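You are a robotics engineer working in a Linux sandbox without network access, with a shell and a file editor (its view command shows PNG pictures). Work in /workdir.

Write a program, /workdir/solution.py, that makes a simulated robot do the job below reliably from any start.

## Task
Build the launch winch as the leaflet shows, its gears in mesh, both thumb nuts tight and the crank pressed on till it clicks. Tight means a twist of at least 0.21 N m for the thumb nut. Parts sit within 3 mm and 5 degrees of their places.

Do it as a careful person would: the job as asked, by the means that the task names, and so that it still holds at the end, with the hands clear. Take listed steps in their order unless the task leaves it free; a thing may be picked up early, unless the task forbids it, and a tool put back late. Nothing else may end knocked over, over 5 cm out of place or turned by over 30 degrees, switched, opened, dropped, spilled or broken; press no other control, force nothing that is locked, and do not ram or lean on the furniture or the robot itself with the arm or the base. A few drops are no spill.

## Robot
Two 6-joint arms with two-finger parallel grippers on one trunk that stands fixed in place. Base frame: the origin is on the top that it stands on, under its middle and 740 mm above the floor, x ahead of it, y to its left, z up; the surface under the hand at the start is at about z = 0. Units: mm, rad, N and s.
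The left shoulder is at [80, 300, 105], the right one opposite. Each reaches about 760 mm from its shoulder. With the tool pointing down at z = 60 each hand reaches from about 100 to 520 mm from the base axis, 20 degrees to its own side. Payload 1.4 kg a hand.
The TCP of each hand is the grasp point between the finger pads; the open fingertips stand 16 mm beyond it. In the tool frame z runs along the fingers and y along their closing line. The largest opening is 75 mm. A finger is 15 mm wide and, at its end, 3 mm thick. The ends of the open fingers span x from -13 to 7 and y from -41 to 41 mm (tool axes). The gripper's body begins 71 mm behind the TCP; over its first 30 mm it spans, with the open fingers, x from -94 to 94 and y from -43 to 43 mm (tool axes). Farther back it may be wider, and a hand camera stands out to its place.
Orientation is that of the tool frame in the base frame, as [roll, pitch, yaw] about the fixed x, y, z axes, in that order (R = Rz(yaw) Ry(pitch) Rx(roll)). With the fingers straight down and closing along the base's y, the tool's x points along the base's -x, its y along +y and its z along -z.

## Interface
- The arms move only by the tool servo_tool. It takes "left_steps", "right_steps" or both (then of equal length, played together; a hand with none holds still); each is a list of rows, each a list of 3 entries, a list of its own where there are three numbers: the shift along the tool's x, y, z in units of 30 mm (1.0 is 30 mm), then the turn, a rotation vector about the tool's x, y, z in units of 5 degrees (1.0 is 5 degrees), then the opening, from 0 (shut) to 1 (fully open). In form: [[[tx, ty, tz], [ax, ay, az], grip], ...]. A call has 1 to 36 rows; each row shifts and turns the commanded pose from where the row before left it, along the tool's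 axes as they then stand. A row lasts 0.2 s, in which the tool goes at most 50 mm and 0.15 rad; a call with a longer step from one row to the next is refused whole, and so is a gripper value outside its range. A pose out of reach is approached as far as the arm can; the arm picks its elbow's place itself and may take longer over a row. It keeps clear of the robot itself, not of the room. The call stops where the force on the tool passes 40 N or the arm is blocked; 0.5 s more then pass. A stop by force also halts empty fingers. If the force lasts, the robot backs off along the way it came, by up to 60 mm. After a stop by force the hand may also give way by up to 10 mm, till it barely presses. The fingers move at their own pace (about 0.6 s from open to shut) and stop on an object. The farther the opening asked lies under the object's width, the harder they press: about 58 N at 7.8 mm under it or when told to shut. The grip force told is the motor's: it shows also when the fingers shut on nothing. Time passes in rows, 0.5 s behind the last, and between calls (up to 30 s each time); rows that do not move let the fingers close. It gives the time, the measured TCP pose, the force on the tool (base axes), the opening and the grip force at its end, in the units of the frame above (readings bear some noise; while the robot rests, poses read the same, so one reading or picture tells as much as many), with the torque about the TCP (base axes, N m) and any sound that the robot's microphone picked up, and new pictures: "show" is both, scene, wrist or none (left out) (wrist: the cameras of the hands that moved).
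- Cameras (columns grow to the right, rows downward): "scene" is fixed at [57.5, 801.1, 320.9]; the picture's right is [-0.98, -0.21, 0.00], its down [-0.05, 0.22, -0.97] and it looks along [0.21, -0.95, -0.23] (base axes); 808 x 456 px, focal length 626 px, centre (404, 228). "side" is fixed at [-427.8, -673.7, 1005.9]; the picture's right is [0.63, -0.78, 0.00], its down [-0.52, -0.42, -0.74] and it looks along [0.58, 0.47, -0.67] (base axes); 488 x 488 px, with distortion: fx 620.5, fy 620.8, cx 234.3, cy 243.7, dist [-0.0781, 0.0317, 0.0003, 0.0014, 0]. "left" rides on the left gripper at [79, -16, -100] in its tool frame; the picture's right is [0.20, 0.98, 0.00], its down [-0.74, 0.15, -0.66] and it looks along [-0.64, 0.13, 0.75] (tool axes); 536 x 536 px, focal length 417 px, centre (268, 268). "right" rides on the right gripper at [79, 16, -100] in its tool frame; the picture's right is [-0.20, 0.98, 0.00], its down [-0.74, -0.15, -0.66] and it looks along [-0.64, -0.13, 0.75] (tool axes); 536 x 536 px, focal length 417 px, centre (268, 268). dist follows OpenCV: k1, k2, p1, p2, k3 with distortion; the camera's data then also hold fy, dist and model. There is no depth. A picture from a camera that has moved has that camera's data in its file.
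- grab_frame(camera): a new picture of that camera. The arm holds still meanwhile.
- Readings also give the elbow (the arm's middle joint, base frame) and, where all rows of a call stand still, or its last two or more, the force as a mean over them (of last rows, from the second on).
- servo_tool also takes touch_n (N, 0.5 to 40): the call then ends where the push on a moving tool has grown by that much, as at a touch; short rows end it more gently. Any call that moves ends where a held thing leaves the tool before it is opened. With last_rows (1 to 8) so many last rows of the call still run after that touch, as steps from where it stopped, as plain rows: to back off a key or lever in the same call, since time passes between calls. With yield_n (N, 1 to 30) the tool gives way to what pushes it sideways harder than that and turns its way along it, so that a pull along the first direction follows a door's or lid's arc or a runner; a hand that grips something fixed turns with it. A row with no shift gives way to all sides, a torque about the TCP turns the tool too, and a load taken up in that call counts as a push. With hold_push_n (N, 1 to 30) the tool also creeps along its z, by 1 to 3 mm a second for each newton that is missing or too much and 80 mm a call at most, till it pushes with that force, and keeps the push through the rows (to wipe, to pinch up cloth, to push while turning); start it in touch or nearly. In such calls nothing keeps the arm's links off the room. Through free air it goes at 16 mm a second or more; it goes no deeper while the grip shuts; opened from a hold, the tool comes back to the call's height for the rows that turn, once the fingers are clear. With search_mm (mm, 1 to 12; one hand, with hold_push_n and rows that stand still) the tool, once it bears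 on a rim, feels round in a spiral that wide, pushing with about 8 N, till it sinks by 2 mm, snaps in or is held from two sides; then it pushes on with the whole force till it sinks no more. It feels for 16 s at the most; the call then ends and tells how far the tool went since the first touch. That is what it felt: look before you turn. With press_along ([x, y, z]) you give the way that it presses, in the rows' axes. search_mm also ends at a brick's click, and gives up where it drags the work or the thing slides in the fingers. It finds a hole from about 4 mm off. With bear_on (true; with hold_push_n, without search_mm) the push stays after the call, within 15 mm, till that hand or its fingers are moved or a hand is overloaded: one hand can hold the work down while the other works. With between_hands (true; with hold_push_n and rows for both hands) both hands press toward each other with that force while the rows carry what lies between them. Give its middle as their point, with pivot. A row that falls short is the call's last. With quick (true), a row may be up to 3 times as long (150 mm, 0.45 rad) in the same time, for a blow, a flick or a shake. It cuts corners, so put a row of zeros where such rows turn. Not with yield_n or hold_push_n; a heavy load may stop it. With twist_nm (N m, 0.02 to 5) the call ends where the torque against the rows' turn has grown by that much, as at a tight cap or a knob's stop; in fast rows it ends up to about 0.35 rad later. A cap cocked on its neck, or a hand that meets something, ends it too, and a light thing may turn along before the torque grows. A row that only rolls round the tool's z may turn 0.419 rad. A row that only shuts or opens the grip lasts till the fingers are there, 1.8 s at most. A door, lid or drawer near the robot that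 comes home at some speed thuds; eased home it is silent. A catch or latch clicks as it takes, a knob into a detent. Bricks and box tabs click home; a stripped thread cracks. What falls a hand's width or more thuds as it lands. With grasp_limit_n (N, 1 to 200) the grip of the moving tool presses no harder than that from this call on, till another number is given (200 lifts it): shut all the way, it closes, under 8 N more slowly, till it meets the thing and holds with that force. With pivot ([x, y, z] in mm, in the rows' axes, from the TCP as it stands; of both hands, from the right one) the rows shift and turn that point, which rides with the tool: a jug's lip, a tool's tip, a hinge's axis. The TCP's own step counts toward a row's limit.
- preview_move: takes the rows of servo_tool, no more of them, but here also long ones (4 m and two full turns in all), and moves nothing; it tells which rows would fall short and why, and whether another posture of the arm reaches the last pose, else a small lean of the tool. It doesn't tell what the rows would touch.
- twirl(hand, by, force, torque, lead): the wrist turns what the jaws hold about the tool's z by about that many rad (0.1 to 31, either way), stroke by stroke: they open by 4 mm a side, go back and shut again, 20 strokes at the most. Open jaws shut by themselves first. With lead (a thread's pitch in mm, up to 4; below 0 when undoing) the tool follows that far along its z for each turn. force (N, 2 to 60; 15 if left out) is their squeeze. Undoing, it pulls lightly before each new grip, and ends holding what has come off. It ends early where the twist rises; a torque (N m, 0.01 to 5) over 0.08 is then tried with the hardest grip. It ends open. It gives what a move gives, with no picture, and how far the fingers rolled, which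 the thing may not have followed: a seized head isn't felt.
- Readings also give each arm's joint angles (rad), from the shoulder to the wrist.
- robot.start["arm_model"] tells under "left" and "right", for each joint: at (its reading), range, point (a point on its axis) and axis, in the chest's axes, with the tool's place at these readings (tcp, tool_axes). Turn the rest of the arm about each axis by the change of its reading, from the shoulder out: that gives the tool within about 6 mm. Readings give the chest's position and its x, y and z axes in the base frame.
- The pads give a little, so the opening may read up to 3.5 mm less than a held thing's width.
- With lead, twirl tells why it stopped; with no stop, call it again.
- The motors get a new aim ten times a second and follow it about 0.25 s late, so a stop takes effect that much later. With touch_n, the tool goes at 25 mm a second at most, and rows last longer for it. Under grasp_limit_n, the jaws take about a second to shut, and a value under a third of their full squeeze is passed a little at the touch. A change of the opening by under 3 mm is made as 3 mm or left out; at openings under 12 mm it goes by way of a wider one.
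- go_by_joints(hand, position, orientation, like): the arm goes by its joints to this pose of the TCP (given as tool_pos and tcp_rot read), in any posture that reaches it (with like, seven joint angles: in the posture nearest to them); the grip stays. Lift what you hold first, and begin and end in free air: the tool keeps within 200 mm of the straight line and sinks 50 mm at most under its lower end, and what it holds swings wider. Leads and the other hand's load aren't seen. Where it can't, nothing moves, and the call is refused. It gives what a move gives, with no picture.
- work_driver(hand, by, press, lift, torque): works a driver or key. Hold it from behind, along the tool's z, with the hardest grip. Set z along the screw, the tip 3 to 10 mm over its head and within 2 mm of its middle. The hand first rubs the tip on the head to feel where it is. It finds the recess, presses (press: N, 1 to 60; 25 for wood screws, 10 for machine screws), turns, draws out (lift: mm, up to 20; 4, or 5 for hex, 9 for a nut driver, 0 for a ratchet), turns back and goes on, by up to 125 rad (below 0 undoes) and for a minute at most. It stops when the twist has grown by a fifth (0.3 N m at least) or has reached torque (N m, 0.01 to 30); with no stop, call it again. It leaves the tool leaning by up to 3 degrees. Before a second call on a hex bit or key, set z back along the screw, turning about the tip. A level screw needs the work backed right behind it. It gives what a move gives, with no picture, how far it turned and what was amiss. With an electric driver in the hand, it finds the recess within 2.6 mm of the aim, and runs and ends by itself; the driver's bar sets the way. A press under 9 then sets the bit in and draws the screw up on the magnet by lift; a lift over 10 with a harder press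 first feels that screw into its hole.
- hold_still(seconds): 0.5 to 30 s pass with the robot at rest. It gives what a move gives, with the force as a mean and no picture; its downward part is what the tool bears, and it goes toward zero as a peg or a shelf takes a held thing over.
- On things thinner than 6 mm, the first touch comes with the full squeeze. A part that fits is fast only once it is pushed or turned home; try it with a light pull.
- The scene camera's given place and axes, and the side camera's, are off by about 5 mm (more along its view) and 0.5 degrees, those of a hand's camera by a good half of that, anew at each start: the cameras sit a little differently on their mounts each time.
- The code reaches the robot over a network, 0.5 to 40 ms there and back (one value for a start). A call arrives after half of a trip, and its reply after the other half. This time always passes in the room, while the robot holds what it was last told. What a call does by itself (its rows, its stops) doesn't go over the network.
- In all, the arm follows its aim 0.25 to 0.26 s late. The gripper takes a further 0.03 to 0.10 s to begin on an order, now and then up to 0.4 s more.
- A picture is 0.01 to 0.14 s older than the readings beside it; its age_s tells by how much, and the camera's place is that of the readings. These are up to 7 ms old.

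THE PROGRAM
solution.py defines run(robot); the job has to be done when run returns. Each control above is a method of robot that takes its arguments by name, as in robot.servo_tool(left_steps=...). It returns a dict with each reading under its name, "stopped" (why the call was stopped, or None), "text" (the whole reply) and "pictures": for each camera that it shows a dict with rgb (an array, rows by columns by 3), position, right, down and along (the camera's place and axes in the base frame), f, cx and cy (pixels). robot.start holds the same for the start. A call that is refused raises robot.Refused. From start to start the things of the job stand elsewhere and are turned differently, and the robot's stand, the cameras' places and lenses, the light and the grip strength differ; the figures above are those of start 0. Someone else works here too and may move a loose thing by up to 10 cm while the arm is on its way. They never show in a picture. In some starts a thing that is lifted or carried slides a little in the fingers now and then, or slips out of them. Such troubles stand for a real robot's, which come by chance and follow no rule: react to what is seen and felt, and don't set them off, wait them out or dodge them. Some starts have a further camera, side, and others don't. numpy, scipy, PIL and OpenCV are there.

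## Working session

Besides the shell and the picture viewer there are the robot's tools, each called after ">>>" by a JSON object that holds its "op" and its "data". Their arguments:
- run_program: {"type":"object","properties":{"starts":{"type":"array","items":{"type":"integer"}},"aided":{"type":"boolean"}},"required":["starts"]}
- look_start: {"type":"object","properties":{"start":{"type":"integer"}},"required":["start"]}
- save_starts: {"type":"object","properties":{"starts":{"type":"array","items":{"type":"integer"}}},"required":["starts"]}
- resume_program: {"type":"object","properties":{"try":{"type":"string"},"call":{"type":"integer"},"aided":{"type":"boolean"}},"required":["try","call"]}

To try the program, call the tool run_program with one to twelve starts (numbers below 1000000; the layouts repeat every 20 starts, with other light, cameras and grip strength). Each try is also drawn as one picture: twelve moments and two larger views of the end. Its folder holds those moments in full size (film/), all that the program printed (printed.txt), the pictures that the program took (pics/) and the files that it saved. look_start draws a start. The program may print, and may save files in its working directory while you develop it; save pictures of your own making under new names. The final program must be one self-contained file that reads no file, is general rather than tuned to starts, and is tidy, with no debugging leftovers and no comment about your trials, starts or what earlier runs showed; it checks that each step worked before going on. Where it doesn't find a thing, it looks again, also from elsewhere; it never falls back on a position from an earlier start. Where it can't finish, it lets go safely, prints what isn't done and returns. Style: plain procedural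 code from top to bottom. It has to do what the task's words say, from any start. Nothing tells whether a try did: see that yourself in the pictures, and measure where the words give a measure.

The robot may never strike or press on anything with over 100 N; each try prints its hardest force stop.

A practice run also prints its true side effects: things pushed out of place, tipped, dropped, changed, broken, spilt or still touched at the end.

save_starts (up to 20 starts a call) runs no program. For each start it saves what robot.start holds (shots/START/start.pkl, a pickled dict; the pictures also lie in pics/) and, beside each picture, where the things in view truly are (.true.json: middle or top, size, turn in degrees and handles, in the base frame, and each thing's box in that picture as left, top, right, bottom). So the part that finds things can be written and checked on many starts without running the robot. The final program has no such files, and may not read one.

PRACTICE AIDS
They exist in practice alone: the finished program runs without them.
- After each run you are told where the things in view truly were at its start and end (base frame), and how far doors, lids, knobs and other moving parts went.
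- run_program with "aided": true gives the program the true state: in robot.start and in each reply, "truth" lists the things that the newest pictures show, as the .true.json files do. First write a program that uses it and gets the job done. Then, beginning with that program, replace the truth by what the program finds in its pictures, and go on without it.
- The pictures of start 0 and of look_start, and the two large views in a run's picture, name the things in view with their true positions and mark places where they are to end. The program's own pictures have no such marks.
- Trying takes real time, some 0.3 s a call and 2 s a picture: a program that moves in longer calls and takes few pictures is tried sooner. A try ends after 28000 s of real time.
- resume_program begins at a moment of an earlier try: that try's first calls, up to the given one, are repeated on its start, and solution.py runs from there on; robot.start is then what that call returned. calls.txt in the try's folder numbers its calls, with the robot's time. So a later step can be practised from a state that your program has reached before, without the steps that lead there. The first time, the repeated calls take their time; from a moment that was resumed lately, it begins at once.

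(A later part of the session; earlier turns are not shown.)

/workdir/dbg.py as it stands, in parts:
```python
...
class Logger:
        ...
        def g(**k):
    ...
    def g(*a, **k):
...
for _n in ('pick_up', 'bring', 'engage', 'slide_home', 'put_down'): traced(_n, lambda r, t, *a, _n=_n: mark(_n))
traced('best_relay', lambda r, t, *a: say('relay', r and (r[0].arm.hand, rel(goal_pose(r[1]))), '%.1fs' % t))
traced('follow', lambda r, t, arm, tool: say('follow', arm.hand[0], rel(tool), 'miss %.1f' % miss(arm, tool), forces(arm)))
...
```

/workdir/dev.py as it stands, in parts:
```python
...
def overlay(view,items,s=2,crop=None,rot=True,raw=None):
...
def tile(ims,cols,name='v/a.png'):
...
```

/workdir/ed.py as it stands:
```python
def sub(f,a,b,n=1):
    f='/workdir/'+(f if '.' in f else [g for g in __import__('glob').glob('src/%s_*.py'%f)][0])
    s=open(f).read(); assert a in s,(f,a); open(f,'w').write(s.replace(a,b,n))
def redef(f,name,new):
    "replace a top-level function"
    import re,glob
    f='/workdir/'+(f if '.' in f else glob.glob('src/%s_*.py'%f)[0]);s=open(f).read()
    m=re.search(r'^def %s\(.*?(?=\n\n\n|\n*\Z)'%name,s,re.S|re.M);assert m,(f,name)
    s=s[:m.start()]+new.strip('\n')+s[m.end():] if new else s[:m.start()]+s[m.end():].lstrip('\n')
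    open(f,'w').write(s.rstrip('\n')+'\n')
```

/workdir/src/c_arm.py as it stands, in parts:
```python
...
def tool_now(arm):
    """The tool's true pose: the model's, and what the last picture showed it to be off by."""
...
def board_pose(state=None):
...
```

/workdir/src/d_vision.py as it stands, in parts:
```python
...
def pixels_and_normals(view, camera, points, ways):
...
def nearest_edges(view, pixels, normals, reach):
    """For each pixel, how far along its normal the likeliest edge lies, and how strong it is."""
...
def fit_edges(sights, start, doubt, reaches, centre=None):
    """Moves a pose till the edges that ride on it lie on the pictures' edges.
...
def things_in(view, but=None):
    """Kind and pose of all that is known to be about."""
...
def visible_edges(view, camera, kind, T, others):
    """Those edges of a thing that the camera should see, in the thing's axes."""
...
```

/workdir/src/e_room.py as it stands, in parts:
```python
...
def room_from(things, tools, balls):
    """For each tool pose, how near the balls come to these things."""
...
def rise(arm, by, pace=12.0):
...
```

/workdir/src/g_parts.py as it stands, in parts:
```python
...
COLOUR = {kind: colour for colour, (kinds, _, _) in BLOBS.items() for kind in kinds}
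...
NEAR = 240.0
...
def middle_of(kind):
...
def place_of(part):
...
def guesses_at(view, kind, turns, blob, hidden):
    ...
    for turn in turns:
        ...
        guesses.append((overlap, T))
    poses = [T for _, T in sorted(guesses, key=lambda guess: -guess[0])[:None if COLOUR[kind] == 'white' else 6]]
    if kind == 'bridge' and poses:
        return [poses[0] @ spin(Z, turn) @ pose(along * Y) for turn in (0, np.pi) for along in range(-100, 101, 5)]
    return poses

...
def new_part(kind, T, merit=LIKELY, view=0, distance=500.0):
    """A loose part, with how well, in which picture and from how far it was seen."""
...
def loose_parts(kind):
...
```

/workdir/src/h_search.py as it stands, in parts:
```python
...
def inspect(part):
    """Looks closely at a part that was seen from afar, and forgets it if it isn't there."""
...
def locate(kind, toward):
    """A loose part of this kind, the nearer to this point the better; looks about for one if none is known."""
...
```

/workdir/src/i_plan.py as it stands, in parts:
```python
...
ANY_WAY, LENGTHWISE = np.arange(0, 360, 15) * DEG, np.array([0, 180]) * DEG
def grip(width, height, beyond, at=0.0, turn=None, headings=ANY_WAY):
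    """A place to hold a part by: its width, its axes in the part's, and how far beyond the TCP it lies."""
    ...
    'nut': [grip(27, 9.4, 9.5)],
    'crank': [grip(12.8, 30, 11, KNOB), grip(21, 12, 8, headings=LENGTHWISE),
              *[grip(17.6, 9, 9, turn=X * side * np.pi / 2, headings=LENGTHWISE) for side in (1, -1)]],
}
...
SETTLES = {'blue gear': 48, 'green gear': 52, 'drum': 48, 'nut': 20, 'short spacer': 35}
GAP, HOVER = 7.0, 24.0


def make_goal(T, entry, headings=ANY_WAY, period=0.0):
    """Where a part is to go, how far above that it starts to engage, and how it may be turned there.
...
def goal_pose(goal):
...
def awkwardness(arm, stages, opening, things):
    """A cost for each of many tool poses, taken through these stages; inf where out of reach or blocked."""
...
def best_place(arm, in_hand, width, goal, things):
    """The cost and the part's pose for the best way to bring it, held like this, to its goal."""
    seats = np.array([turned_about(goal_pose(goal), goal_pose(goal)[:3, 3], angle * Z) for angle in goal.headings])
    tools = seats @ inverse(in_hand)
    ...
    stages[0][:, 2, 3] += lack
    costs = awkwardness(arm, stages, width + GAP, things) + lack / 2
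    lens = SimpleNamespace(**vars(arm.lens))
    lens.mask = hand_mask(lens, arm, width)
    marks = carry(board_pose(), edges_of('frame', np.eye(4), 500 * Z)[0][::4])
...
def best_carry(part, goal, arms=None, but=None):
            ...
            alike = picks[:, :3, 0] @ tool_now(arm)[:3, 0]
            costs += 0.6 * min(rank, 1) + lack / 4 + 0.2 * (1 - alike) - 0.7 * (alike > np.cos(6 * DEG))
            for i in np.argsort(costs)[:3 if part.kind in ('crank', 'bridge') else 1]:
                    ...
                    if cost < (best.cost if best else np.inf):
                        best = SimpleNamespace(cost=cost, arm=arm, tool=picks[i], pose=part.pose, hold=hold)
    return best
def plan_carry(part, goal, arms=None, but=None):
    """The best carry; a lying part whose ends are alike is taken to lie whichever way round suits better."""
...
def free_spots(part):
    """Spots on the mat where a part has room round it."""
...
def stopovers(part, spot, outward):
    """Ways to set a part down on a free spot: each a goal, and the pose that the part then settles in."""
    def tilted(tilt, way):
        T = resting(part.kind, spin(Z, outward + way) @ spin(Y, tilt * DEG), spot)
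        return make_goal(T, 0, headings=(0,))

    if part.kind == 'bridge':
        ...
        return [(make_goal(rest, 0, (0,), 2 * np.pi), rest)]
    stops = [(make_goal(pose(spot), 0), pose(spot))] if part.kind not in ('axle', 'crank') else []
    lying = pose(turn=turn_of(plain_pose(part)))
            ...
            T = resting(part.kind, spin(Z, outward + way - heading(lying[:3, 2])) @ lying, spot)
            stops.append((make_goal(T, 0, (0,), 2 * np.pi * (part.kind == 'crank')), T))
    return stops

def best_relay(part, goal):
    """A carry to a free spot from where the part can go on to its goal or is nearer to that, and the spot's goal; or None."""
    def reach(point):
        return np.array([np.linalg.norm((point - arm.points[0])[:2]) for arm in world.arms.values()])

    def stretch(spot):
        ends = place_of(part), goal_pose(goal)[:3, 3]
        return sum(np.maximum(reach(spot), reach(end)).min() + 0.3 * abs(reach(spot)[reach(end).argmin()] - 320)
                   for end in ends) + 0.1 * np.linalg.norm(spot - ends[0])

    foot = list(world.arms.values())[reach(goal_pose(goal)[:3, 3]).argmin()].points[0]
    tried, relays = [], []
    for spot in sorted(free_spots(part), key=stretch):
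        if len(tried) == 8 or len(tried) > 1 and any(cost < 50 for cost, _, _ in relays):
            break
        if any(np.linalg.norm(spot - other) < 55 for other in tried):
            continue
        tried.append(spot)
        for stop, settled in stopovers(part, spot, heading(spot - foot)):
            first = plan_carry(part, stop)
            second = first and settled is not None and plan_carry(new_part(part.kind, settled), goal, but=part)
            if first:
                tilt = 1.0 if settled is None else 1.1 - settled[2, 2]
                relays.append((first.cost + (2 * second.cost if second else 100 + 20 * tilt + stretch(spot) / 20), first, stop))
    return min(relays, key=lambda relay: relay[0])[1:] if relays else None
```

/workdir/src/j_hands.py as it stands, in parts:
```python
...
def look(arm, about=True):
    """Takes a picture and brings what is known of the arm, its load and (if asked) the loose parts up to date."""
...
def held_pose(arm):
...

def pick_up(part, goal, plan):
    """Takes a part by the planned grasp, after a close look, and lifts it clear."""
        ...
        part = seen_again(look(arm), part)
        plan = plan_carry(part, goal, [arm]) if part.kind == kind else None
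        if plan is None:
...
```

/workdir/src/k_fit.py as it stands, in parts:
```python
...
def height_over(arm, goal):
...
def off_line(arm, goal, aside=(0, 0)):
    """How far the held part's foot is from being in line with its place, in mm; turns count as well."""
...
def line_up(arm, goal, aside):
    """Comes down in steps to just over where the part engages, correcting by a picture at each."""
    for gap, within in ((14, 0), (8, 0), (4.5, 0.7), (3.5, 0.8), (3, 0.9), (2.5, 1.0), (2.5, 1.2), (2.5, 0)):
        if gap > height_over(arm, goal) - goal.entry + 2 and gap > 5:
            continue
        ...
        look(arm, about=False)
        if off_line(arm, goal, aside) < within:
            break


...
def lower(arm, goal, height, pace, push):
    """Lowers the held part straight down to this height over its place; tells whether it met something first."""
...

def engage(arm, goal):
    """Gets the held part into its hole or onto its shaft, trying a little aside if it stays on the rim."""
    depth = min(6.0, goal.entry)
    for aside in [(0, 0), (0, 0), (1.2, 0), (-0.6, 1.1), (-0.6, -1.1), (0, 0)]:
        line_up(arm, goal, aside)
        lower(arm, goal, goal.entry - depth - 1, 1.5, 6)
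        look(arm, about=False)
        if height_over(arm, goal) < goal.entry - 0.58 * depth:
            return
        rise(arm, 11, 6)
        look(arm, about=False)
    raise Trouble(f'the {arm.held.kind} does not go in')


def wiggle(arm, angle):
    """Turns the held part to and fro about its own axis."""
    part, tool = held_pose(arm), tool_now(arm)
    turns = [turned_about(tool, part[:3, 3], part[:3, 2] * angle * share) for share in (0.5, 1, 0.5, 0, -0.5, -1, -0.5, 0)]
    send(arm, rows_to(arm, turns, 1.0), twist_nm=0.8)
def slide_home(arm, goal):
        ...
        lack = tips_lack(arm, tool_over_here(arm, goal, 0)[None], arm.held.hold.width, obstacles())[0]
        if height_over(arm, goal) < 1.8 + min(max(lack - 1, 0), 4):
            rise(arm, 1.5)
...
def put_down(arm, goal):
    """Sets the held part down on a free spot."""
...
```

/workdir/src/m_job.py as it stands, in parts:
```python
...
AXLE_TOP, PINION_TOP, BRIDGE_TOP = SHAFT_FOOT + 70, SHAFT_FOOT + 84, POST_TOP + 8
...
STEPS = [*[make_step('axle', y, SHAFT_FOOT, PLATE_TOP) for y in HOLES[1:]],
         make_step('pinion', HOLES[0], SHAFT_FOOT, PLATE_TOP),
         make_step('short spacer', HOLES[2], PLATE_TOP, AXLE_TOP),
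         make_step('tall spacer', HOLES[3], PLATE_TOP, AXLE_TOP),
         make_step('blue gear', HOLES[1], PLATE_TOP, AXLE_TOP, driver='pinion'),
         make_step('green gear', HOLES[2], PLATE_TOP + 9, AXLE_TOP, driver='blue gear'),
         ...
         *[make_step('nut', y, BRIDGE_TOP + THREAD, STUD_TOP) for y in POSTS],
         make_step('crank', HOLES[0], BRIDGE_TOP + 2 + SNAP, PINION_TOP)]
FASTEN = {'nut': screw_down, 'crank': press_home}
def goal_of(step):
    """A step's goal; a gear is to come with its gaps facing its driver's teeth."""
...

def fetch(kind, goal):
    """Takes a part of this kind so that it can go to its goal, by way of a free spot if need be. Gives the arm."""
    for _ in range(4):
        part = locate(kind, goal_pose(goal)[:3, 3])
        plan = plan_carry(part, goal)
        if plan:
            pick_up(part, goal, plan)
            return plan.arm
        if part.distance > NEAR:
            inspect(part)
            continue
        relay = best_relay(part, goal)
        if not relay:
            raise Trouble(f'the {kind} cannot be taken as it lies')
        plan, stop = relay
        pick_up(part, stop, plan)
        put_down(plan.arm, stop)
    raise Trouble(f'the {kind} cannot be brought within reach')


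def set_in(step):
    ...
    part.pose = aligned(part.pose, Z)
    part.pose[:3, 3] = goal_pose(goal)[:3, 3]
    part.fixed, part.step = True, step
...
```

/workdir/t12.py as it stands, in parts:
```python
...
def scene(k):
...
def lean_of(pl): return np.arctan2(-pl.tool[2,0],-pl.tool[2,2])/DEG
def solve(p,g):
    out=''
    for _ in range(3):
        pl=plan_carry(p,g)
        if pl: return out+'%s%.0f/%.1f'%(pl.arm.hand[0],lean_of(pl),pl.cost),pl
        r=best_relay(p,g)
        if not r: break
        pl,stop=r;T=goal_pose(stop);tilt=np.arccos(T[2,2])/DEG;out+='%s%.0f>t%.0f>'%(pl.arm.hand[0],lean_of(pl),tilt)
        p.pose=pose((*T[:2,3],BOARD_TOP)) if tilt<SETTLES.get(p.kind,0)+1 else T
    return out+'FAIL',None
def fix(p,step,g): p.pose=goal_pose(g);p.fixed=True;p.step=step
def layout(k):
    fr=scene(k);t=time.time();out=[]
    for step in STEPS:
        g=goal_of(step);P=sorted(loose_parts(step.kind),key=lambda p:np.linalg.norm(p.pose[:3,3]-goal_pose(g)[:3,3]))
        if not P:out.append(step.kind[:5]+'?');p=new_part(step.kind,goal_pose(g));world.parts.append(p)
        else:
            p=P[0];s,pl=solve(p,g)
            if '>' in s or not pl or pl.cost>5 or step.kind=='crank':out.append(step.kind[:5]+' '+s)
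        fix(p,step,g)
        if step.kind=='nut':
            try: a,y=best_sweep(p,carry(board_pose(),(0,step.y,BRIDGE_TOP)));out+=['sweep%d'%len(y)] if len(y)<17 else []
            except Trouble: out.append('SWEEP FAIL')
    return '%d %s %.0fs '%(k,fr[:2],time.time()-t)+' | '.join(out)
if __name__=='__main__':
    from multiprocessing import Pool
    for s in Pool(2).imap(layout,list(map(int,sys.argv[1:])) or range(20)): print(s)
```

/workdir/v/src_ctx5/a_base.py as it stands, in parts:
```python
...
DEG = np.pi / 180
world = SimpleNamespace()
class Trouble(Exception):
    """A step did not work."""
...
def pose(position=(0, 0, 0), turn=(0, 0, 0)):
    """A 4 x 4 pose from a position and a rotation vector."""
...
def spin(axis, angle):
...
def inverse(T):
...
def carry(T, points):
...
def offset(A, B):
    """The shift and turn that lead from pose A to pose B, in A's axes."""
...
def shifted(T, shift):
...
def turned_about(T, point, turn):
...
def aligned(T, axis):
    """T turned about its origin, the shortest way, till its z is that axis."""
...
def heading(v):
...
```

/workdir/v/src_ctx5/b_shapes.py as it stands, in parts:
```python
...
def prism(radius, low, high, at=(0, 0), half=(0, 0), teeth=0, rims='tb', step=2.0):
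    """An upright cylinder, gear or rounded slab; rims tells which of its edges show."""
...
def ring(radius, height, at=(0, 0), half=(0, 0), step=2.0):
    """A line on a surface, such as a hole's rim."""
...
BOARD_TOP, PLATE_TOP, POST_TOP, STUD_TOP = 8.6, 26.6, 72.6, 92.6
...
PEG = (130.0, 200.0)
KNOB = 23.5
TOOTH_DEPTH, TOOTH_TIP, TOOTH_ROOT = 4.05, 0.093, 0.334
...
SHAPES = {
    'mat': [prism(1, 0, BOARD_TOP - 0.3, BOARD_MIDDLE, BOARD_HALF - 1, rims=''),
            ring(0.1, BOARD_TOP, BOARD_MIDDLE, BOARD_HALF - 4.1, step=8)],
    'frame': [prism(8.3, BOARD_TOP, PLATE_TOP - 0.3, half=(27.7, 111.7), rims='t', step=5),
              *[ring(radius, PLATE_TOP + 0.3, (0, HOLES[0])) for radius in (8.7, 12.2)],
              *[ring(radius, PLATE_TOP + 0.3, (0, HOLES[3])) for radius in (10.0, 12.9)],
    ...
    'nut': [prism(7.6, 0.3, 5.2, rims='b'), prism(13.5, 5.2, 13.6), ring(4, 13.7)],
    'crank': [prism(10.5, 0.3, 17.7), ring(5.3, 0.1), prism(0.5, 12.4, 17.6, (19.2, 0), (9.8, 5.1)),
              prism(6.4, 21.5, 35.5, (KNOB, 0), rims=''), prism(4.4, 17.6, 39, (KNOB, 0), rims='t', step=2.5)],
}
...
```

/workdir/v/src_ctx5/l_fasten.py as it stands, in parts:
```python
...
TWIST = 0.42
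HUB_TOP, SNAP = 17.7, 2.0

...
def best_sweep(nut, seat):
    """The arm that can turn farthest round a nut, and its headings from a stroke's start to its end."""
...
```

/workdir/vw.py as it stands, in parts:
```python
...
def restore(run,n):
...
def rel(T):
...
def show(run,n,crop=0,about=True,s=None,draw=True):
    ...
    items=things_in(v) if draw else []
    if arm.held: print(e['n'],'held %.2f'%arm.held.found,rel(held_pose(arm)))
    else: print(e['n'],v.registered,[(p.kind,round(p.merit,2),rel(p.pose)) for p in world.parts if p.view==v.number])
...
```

```bash
cd /workdir && export OMP_NUM_THREADS=1; cat > t28.py <<'E'
from vw import *
import copy,dev
V=[]
for run,ns in (('017_start22',(737,744,748,750,754,778,782,784,786)),('017_start33',(729,736,740,746,748,755,759,763,820,822,824)),('017_start39',(728,735,739,741,745,767))):
    for n in ns:
        arm,e=restore(run,n);v=look(arm,not arm.held)
        if arm.held: T=held_pose(arm);oth=things_in(v,but=arm.held);sp=(2,2,2,.05,.05,.05)
        else:
            c=[p for p in world.parts if p.kind=='crank'][0];T=c.pose;oth=things_in(v,but=c);sp=(3,3,3,.05,.05,.1)
            if c.fixed:
                T=aligned(T,Z);T[:3,3]=carry(board_pose(),(0,57,84.5));sp=(.4,.4,.5,.01,.01,.1)
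        V.append([v,T,T,oth,np.diag(np.square(sp)),e['n']])
def shape(p):
    hr,hl,hh,ax,aw,al,ah,kx,kr,tr,kt=p
    SHAPES['crank']=[prism(hr,hl,hh),ring(5.3,0.1),prism(.5,al,ah,((9.4+ax)/2,0),((ax-9.4)/2,aw)),prism(kr,21.5,35.5,(kx,0),rims=''),prism(tr,17.6,kt,(kx,0),rims='t',step=2.5)]
def cost(p,keep=False):
    shape(p);tot=0
    for r in V:
        v,T,C,oth,D,n=r
        s=lambda at:[(v,v.camera,*visible_edges(v,v.camera,'crank',at,oth))]
        T,_,f=fit_edges(s,T,D,(2,2),C)
        _,_,P,W=s(T)[0];px,nm=pixels_and_normals(v,inverse(T)@v.camera,P,W);g,st=nearest_edges(v,px,nm,2)
        ok=st>0.3;d=offset(C,T);tot+=np.mean(g[ok]**2/(.5+g[ok]**2))+0.004*d@np.linalg.solve(D,d)
        if keep:r[1]=T
    return tot/len(V)
p=np.array([10.5,.3,17.7,29,5.1,12.4,17.6,23.5,6.4,4.4,39.]);print(cost(p,True))
for rnd in range(4):
    for i in range(len(p)):
        ds=np.array([-.5,-.25,0,.25,.5]);c=[cost(p+d*np.eye(len(p))[i]) for d in ds];a=np.polyfit(ds,c,2)
        p[i]+=np.clip(-a[1]/2/a[0],-.5,.5) if a[0]>0 else ds[np.argmin(c)]
        cost(p,True)
    print(round(cost(p,True),3),p)
E
time python3 t28.py
```

```text
0.26050053054018074
0.22 [10.59  0.8  17.63 28.86  5.15 12.9  17.46 23.99  6.47  4.3  39.5 ]
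0.206 [10.63  0.66 17.6  29.36  5.32 12.8  17.48 23.87  6.46  4.3  39.56]
0.196 [10.67  0.58 17.56 28.86  5.36 12.87 17.52 23.77  6.41  4.31 39.56]
0.197 [10.67  0.63 17.58 28.84  5.38 12.94 17.54 23.76  6.4   4.3  39.57]
real	2m16.750s
user	2m12.031s
sys	0m2.572s
```

```bash
cd /workdir && ./tr 017_start39 829 1060 125 | grep " plan \|relay\|check\|  *! [epsb][nie]\|HEARD\|opening\|feel 1.5\|follow l" | grep -v "set_in" | cut -c1-125
```

```text
#834 opening 7.0 F[-0.9 -0.5 -1.1] w6.0
#835 follow l [-37.0 186.7 210.2 | 7.5 -12.9 yaw -135.0] miss 2.2 F[0.4 -0.2 -0.9] w75.0
#836 plan crank [80.7 202.3 22.3 | -58.0 32.0 yaw -121.9] left cost 5.5 lean 26
#837 follow l [40.1 203.0 66.7 | 21.0 -15.4 yaw 149.1] miss 3.3 F[-0.2 0.1 -0.3] w43.0
#838 plan crank [77.6 202.7 23.1 | -57.7 32.3 yaw -122.4] left cost 4.6 lean 26
#845 opening 0 F[-0.5 0.6 -0.4] w11.6
#849 follow l [21.9 49.8 154.7 | -27.5 -51.3 yaw -120.8] miss 2.3 F[0.6 0.4 -0.4] w11.6
#863 feel 1.5 6 err [0.02 -0.85 3.92] 0.7deg [-0.0 55.8 93.3 | -0.2 0.8 yaw -44.2] F[-0.5 0.4 1.9] w11.6
#871 feel 1.5 6 err [0.61 0.58 3.72] 0.6deg [0.8 56.8 93.3 | 0.4 0.6 yaw -44.2] F[0.5 0.6 4. ] w11.6
#879 feel 1.5 6 err [-0.04 0.34 3.21] 0.6deg [1.0 57.4 92.6 | -0.4 0.0 yaw -44.1] F[0.4 0.5 1.6] w11.6
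#893 feel 1.5 6 err [0.1 -1.98 4.12] 1.3deg [-0.6 56.3 93.3 | -0.5 0.9 yaw -44.4] F[0. 0.8 3.4] w11.6
#903 feel 1.5 6 err [-0.14 0.16 4.64] 0.8deg [-1.3 56.1 94.2 | -0.0 0.6 yaw -44.2] F[0.9 1.7 2.6] w11.6
#913 feel 1.5 6 err [-0.21 0.56 4.12] 0.9deg [0.3 56.9 93.5 | -0.5 0.5 yaw -43.8] F[0. 1.3 3.5] w11.6
#916 ! engage the crank does not go in
#919 follow l [14.7 149.1 70.2 | -22.0 -40.6 yaw -119.8] miss 3.3 F[-0.5 -0.9 0.7] w11.6
#922 feel 1.5 5 TOUCH err [-1.18 -0.74 7.52] 0.7deg [-3.4 163.3 12.8 | -7.4 -13.5 yaw -42.9] F[0.6 0.6 -1.4] w11.6
#924 opening 19.8 F[0.2 -0.2 -0.4] w19.6
#926 plan crank [0.6 164.9 8.5 | 0.0 0.0 yaw -49.5] right cost 2.1 lean 8
#927 follow l [-14.8 603.2 184.8 | 7.5 9.3 yaw -128.9] miss 2.1 F[0.2 -0.1 -0.8] w19.6
#929 ! pick_up the crank is not where it was
#936 plan crank [-7.5 146.4 8.6 | 0.0 0.0 yaw 2.0] right cost 2.3 lean 8
#938 plan crank [-7.0 142.8 9.2 | 0.0 0.0 yaw 13.4] right cost 1.4 lean 8
#943 opening 0 F[-0.3 -0.8 2.9] w11.6
#955 feel 1.5 6 err [0.47 -0.67 -0.91] 0.4deg [0.8 56.0 88.7 | 0.2 0.1 yaw -60.1] F[0.3 0. -0.5] w11.6
#957 feel 1.5 7 err [0.08 0.83 0.28] 0.3deg [1.0 56.7 81.9 | 0.0 0.1 yaw -60.0] F[0.1 0.9 0.5] w11.6
#960 opening 19.8 F[0.9 1.4 0.1] w19.6
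#962 check crank False 0.58 [0.0 57.0 84.6 | 0.0 -0.0 yaw -60.3]
#964 check crank False 0.58 [0.0 57.0 84.6 | 0.0 -0.0 yaw -60.3]
#966 check crank False 0.58 [0.0 57.0 84.6 | 0.0 -0.0 yaw -60.3]
#968 plan crank [34.7 133.0 8.9 | 0.0 -0.0 yaw -60.9] right cost 1.9 lean 8
#970 ! pick_up the crank is not where it was
#977 plan crank [16.4 126.6 39.2 | 81.2 6.2 yaw -85.1] left cost 6.2 lean -16
#979 follow l [50.7 110.4 81.7 | -15.8 -5.2 yaw -174.5] miss 2.2 F[-0.5 0.8 0.3] w42.4
#980 plan crank [24.9 131.8 22.2 | 83.0 2.8 yaw -84.4] left cost 4.8 lean -12
#985 opening 0 F[-2. 1.5 1.7] w11.4
#989 follow l [-20.5 61.1 153.8 | -12.4 -69.0 yaw 77.7] miss 3.9 F[0.7 -0.6 0. ] w11.4
#999 feel 1.5 6 TOUCH err [-0.64 -0.46 7.07] 0.2deg [-0.5 56.1 96.7 | -0.5 -0.7 yaw -165.6] F[-0.2 -0.7 -0.8] w11.4
#1009 feel 1.5 6 err [-0.33 -2.06 6.55] 2.1deg [0.3 54.6 96.8 | -1.2 1.4 yaw -169.7] F[0.3 0.6 3.1] w11.4
#1023 feel 1.5 6 err [2.76 -2.15 5.14] 1.9deg [4.4 54.2 95.4 | -1.1 1.3 yaw -171.0] F[-0.9 2.1 4. ] w11.4
#1033 feel 1.5 6 err [0.43 -1.19 7.4 ] 2.5deg [0.5 55.1 98.0 | -2.0 1.1 yaw -175.8] F[-1.1 3.2 4.1] w11.4
#1041 feel 1.5 6 TOUCH err [-0.44 0.94 4.7 ] 0.1deg [-1.2 57.0 94.3 | 0.6 0.0 yaw -169.6] F[-0.8 3.5 -0.2] w11.4
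#1053 feel 1.5 6 TOUCH err [-0.35 0.16 4.05] 0.2deg [-0.3 56.5 93.6 | 0.1 0.3 yaw -171.8] F[-1.1 5.3 1.7] w11.4
#1056 ! engage the crank does not go in
```

```bash
cd /workdir && export OMP_NUM_THREADS=1; cat > t29.py <<'E'
from vw import *
# t29.py RUN kind crop scale n1 n2 ... : crops round a part (held or nearest known), as the program saw it
run,kind,crop,s=sys.argv[1],sys.argv[2],int(sys.argv[3]),float(sys.argv[4]);ims=[]
for n in map(int,sys.argv[5:]):
    arm,e=restore(run,n);before=[p for p in world.parts if p.kind==kind];v=look(arm,not arm.held)
    P=[p for p in world.parts if p.kind==kind] or before
    P.sort(key=lambda p:np.linalg.norm(place_of(p)-tool_now(arm)[:3,3]))
    T=held_pose(arm) if arm.held else P[0].pose if P else tool_now(arm)@pose((0,0,40))
    print(e['n'],v.registered,'held %.2f'%arm.held.found if arm.held else [round(p.merit,2) for p in P],rel(T))
    im=overlay(v,[(kind,T)],s,(carry(T,middle_of(kind)),crop));cv2.putText(im,str(e['n']),(5,20),0,.7,(255,255,255),2);ims.append(im)
tile(ims,min(len(ims),1200//crop))
E
python3 t29.py 017_start39 crank 300 2 864 926 929 936 938 944 956 977
```

```text
864 True held 0.72 [0.0 55.9 93.5 | -0.1 0.9 yaw -44.3]
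926 True [np.float64(0.82)] [0.6 164.9 8.5 | 0.0 0.0 yaw -49.5]
929 True [np.float64(0.82)] [0.6 164.9 8.5 | 0.0 0.0 yaw -49.5]
936 True [np.float64(0.76)] [-7.5 146.4 8.6 | 0.0 0.0 yaw 2.0]
938 True [np.float64(0.68)] [-7.0 142.8 9.2 | 0.0 0.0 yaw 13.4]
944 True held 0.58 [-7.0 142.5 7.6 | 0.2 -0.5 yaw 14.5]
956 True held 0.32 [0.8 55.8 88.6 | 0.2 0.2 yaw -60.1]
977 True [np.float64(0.85)] [16.4 126.6 39.2 | 81.2 6.2 yaw -85.1]
```

View /workdir/v/a.png

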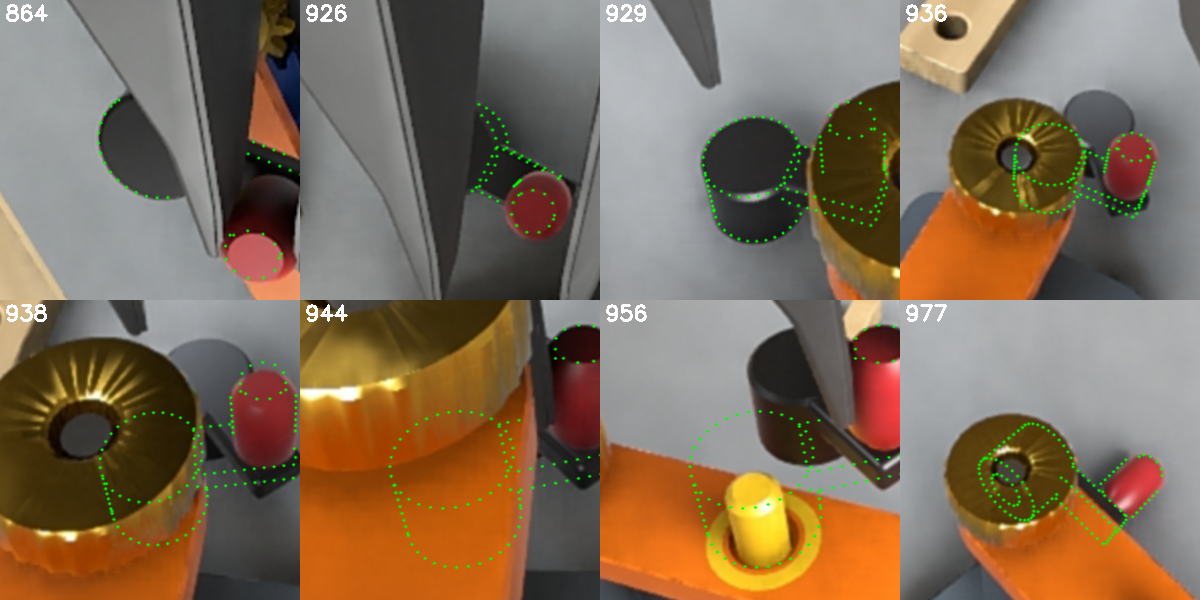

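```bash
cd /workdir && cat > t30.py <<'E'
import re,glob,sys,collections,numpy as np
S=collections.defaultdict(list)
for f in sum([glob.glob('runs/%s*/trace.txt'%a) for a in sys.argv[1:]],[]):
    kind=None;cur=[];stage=0
    for l in open(f):
        if '=== STEP' in l: kind=' '.join(l.split()[3:-1])
        m=re.search(r'held (\d\.\d\d)',l)
        if m: cur.append(float(m.group(1)))
        if 'MARK pick_up' in l: S[kind,'pick'].append(cur[-1]);cur=[]
        if 'MARK bring' in l: S[kind,'bring'].append(cur[-1]);cur=[]
        if 'MARK engage' in l: S[kind,'engage med'].append(np.median(cur));S[kind,'engage max'].append(max(cur));cur=[]
        if '  ! ' in l or 'MARK set_in' in l: cur=[]
for k in sorted(S): print(k,len(S[k]),np.sort(S[k])[:7].round(2),np.median(S[k]).round(2))
E
python3 t30.py 015 017 | grep -v "engage max"
```

```text
('axle', 'bring') 41 [0.58 0.67 0.67 0.68 0.68 0.73 0.74] 0.82
('axle', 'engage med') 41 [0.66 0.68 0.72 0.73 0.74 0.74 0.74] 0.82
('axle', 'pick') 43 [0.62 0.63 0.64 0.64 0.65 0.66 0.7 ] 0.82
('blue gear', 'bring') 10 [0.81 0.86 0.88 0.89 0.9  0.9  0.91] 0.9
('blue gear', 'engage med') 10 [0.86 0.89 0.9  0.9  0.9  0.92 0.92] 0.91
('blue gear', 'pick') 10 [0.84 0.9  0.91 0.91 0.93 0.93 0.93] 0.93
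('bridge', 'bring') 8 [0.77 0.85 0.85 0.86 0.87 0.87 0.89] 0.86
('bridge', 'engage med') 8 [0.8  0.8  0.84 0.86 0.86 0.88 0.9 ] 0.86
('bridge', 'pick') 8 [0.76 0.83 0.83 0.86 0.86 0.89 0.89] 0.86
('crank', 'bring') 8 [0.24 0.58 0.59 0.71 0.77 0.83 0.94] 0.74
('crank', 'engage med') 4 [0.25 0.74 0.78 0.82] 0.76
('crank', 'pick') 7 [0.58 0.58 0.58 0.72 0.8  0.89 0.9 ] 0.72
('drum', 'bring') 10 [0.71 0.72 0.73 0.79 0.81 0.81 0.81] 0.81
('drum', 'engage med') 9 [0.72 0.8  0.8  0.81 0.81 0.81 0.83] 0.81
('drum', 'pick') 10 [0.76 0.76 0.84 0.85 0.86 0.87 0.87] 0.86
('green gear', 'bring') 10 [0.68 0.83 0.84 0.87 0.88 0.89 0.9 ] 0.88
('green gear', 'engage med') 10 [0.74 0.84 0.88 0.88 0.88 0.88 0.9 ] 0.88
('green gear', 'pick') 10 [0.65 0.77 0.84 0.85 0.85 0.85 0.89] 0.85
('nut', 'bring') 11 [0.66 0.66 0.67 0.71 0.76 0.76 0.76] 0.76
('nut', 'engage med') 11 [0.65 0.69 0.72 0.75 0.75 0.76 0.77] 0.76
('nut', 'pick') 12 [0.69 0.72 0.74 0.75 0.76 0.77 0.79] 0.78
('pinion', 'bring') 11 [0.76 0.79 0.86 0.86 0.87 0.87 0.88] 0.87
('pinion', 'engage med') 11 [0.75 0.78 0.81 0.84 0.85 0.85 0.85] 0.85
('pinion', 'pick') 11 [0.76 0.8  0.81 0.82 0.83 0.85 0.85] 0.85
('short spacer', 'bring') 11 [0.46 0.69 0.71 0.75 0.75 0.75 0.78] 0.75
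('short spacer', 'engage med') 10 [0.66 0.71 0.74 0.78 0.79 0.79 0.84] 0.79
('short spacer', 'pick') 12 [0.58 0.74 0.74 0.74 0.88 0.89 0.9 ] 0.9
('tall spacer', 'bring') 10 [0.79 0.8  0.81 0.81 0.82 0.83 0.84] 0.82
('tall spacer', 'engage med') 10 [0.78 0.79 0.8  0.83 0.84 0.84 0.85] 0.84
('tall spacer', 'pick') 10 [0.78 0.8  0.87 0.87 0.89 0.9  0.92] 0.9
```

```bash
cd /workdir && export OMP_NUM_THREADS=1; python3 - <<'E'
from ed import *
sub('b','''    'crank': [prism(10.5, 0.3, 17.7), ring(5.3, 0.1), prism(0.5, 12.4, 17.6, (19.2, 0), (9.8, 5.1)),
              prism(6.4, 21.5, 35.5, (KNOB, 0), rims=''), prism(4.4, 17.6, 39, (KNOB, 0), rims='t', step=2.5)],''',
'''    'crank': [prism(10.7, 0.1, 17.1), ring(5.3, 0), prism(0.5, 12.4, 17, (19.1, 0), (9.7, 5.4)),
              prism(6.4, 21, 35, (KNOB, 0), rims=''), prism(4.3, 17, 39, (KNOB, 0), rims='t', step=2.5)],''')
sub('b','KNOB = 23.5','KNOB = 23.8')
sub('l','HUB_TOP, SNAP = 17.7, 2.0','HUB_TOP, SNAP = 17.1, 2.0')
sub('m','BRIDGE_TOP + 2 + SNAP','BRIDGE_TOP + 2.4 + SNAP')
sub('i',"""    'crank': [grip(12.8, 30, 11, KNOB), grip(21, 12, 8, headings=LENGTHWISE),
              *[grip(17.6, 9, 9,""","""    'crank': [grip(21.4, 11, 8, headings=LENGTHWISE), grip(12.8, 29.5, 11, KNOB),
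              *[grip(17, 8.5, 9,""")
sub('i','GAP, HOVER = 7.0, 24.0\n','''GAP, HOVER = 7.0, 24.0
# The camera sees a part badly that is fitted with the tool leaning this far, which costs so much.
SIDEWAYS, SIDEWAYS_COST = 45 * DEG, 20.0
''')
sub('i',"    seats = np.array([turned_about(goal_pose(goal), goal_pose(goal)[:3, 3], angle * Z) for angle in goal.headings])",
"    seats = np.array([goal_pose(goal) @ spin(Z, angle) for angle in goal.headings])")
sub('i','''    costs = awkwardness(arm, stages, width + GAP, things) + lack / 2
''','''    costs = awkwardness(arm, stages, width + GAP, things) + lack / 2
    costs += SIDEWAYS_COST * (goal.entry > 0) * (tools[:, 2, 2] > -np.cos(SIDEWAYS))
''')
sub('i','''            costs += 0.6 * min(rank, 1) + lack / 4''','''            sight = np.linspace((0, 0, hold.beyond, 0), (*arm.mount[:3, 3] - 40 * Z, 0), 14)[2:-3]
            costs += np.maximum(2 - room_from(things, picks, sight) / 8, 0)
            costs += 0.6 * min(rank, 1) + lack / 4''')
sub('i','''        return make_goal(T, 0, headings=(0,))
''','''        return make_goal(T, 0)
''')
sub('i',"if part.kind not in ('axle', 'crank') else []","if part.kind != 'axle' else []")
sub('i','''            stops.append((make_goal(T, 0, (0,), 2 * np.pi * (part.kind == 'crank')), T))''',
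'''            stops.append((make_goal(T, 0, (0,), 2 * np.pi) if part.kind == 'crank' else make_goal(T, 0), T))''')
redef('i','best_relay','''
def best_relay(part, goal):
    """A carry to a free spot from where the part can go on to its goal or is nearer to that, or None."""
    def reach(point):
        return np.array([np.linalg.norm((point - arm.points[0])[:2]) for arm in world.arms.values()])

    def stretch(spot):
        ends = place_of(part), goal_pose(goal)[:3, 3]
        return sum(np.maximum(reach(spot), reach(end)).min() + 0.3 * abs(reach(spot)[reach(end).argmin()] - 320)
                   for end in ends) + 0.1 * np.linalg.norm(spot - ends[0])

    foot = list(world.arms.values())[reach(goal_pose(goal)[:3, 3]).argmin()].points[0]
    tried, relays = [], []
    for spot in sorted(free_spots(part), key=stretch):
        if len(tried) == 10 or len(tried) > 2 and any(relay.cost < SIDEWAYS_COST for relay in relays):
            break
        if any(np.linalg.norm(spot - other) < 55 for other in tried):
            continue
        tried.append(spot)
        for stop, settled in stopovers(part, spot, heading(spot - foot)):
            first = plan_carry(part, stop)
            second = first and settled is not None and plan_carry(new_part(part.kind, settled), goal, but=part)
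            if first:
                tilt = 1.0 if settled is None else 1.1 - settled[2, 2]
                first.cost = first.cost / 2 + (second.cost if second else 60 + 10 * tilt + stretch(spot) / 40)
                relays.append(first)
            if relays and relays[-1].cost < SIDEWAYS_COST:
                break
    return min(relays, key=lambda relay: relay.cost, default=None)
''')
sub('i',"tool=picks[i], pose=part.pose, hold=hold)","tool=picks[i], pose=part.pose, hold=hold, goal=goal)")
redef('m','fetch','''
def fetch(kind, goal):
    """Takes a part of this kind so that it can go to its goal, by way of a free spot if that is better. Gives the arm."""
    for relays in range(6):
        part = locate(kind, goal_pose(goal)[:3, 3])
        plan = plan_carry(part, goal)
        if not plan or plan.cost > SIDEWAYS_COST and relays < 4:
            if part.distance > NEAR:
                inspect(part)
                continue
            plan = min(filter(None, (plan, best_relay(part, goal))), key=lambda each: each.cost, default=None)
        if not plan:
            raise Trouble(f'the {kind} cannot be taken as it lies')
        pick_up(part, plan)
        if plan.goal is goal:
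            return plan.arm
        put_down(plan.arm, plan.goal)
    raise Trouble(f'the {kind} cannot be brought within reach')
''')
sub('j','def pick_up(part, goal, plan):','def pick_up(part, plan):')
sub('j','plan = plan_carry(part, goal, [arm])','plan = plan_carry(part, plan.goal, [arm])')
sub('g',"""    poses = [T for _, T in sorted(guesses, key=lambda guess: -guess[0])[:None if COLOUR[kind] == 'white' else 6]]
""","""    guesses.sort(key=lambda guess: -guess[0])
    poses = [T for _, T in guesses[:6 if all_painted else 20 if kind == 'crank' else None]]
""")
sub('k','''    """Comes down in steps to just over where the part engages, correcting by a picture at each."""
''','''    """Comes down in steps to just over where the part engages, correcting by a picture at each."""
    clearest = 0.0
''')
sub('k','''        if off_line(arm, goal, aside) < within:
            break
''','''        clearest = max(clearest, arm.held.found)
        if off_line(arm, goal, aside) < within:
            break
    if clearest < 0.48:
        raise Trouble(f'the {arm.held.kind} is not to be seen in the fingers')
''')
redef('k','engage','''
def engage(arm, goal):
    """Gets the held part into its hole or onto its shaft, trying a little aside if it stays on the rim.

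    Where the rim is felt higher than it was seen, the goal is taken to be that much higher.
    """
    depth = min(6.0, goal.entry)
    for aside in [(0, 0), (0, 0), (1.2, 0), (-0.6, 1.1), (-0.6, -1.1), (0, 0), (0.6, 1.1), (0.6, -1.1), (-1.2, 0)]:
        line_up(arm, goal, aside)
        lower(arm, goal, goal.entry - depth - 1, 1.5, 6)
        look(arm, about=False)
        if height_over(arm, goal) < goal.entry - 0.58 * depth:
            return
        goal.at = shifted(goal.at, np.clip(height_over(arm, goal) - goal.entry - 1, 0, 3) * Z)
        rise(arm, 11, 6)
        look(arm, about=False)
    raise Trouble(f'the {arm.held.kind} does not go in')
''')
sub('k',"< 1.8 + min(max(lack - 1, 0), 4):","< (5.0 if arm.held.kind == 'crank' else 1.8 + np.clip(lack - 1, 0, 4)):")
sub('m',"part.pose[:3, 3] = goal_pose(goal)[:3, 3]","part.pose[:3, 3] = carry(board_pose(), (0, step.y, step.seat))")
sub('dbg.py',"r and (r[0].arm.hand, rel(goal_pose(r[1])))","r and (r.arm.hand, '%.1f' % r.cost, rel(goal_pose(r.goal)))")
redef('t12.py','solve','''
def solve(p,g):
    out=''
    for _ in range(4):
        pl=plan_carry(p,g)
        if not pl or pl.cost>SIDEWAYS_COST: pl=min(filter(None,(pl,best_relay(p,g))),key=lambda e:e.cost,default=None)
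        if not pl: break
        if pl.goal is g: return out+'%s%.0f/%.1f'%(pl.arm.hand[0],lean_of(pl),pl.cost),pl
        T=goal_pose(pl.goal);tilt=np.arccos(T[2,2])/DEG;out+='%s%.0f/%.0f>t%.0f>'%(pl.arm.hand[0],lean_of(pl),pl.cost,tilt)
        p.pose=pose((*T[:2,3],BOARD_TOP)) if tilt<SETTLES.get(p.kind,0)+1 else T
    return out+'FAIL',None
def fix(p,step,g): p.pose=goal_pose(g);p.fixed=True;p.step=step
def layout(k):
    fr=scene(k);t=time.time();out=[]
    for step in STEPS:
        g=goal_of(step);P=sorted(loose_parts(step.kind),key=lambda p:np.linalg.norm(p.pose[:3,3]-goal_pose(g)[:3,3]))
        if not P:out.append(step.kind[:5]+'?');p=new_part(step.kind,goal_pose(g));world.parts.append(p)
        else:
            p=P[0];s,pl=solve(p,g)
            if '>' in s or not pl or pl.cost>5 or step.kind=='crank':out.append(step.kind[:5]+' '+s)
        fix(p,step,g)
        if step.kind=='nut':
            try: a,y=best_sweep(p,carry(board_pose(),(0,step.y,BRIDGE_TOP)));out+=['sweep%d'%len(y)] if len(y)<17 else []
            except Trouble: out.append('SWEEP FAIL')
    return '%d %s %.0fs '%(k,fr[:2],time.time()-t)+' | '.join(out)
if __name__=='__main__':
    from multiprocessing import Pool
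    for s in Pool(2).imap(layout,list(map(int,sys.argv[1:])) or range(20)): print(s)
''')
E
time python3 t12.py | cut -c1-200
```

```text
0 [285.0, -60.0] 14s tall ? | crank l42/6>t0>l8/2.4
1 [285.0, -160.0] 71s crank r14/30>t90>r16/15>t90>r50/12.8
2 [285.0, -160.0] 16s crank l42/6>t0>r8/2.4
3 [285.0, -160.0] 20s crank l-10/11>t90>l50/7.4
4 [285.0, -60.0] 95s crank l8/28>t90>l-34/6>t0>l8/2.4
5 [285.0, -60.0] 14s crank r42/6>t0>l8/2.4
6 [285.0, 140.0] 23s crank l8/12>t90>l50/10.8
7 [285.0, -260.0] 58s crank r20/9>t90>r50/7.4
8 [285.0, -160.0] 17s crank r42/6>t0>r8/2.3
9 [285.0, -160.0] 16s green? | crank r42/6>t0>r8/2.3
10 [235. -60.] 30s crank r20/9>t90>l50/7.1
11 [285.0, -10.0] 18s crank l42/6>t0>l8/2.2
12 [285.0, -60.0] 61s crank l18/26.8
13 [285.0, -160.0] 34s crank r16/15>t90>r50/12.9
14 [285.0, -160.0] 38s crank r16/16>t90>r50/13.3
15 [285.0, -60.0] 9s crank l16/2.6
16 [285.0, -10.0] 31s crank l12/10>t90>l50/7.9
17 [ 235. -160.] 10s crank l50/7.2
18 [285.0, -10.0] 57s crank r14/9>t90>l50/6.7
19 [235.0, -110.0] 19s short r8/5.1 | crank l42/6>t0>r8/2.4
real	5m38.262s
user	10m4.467s
sys	0m0.474s
```

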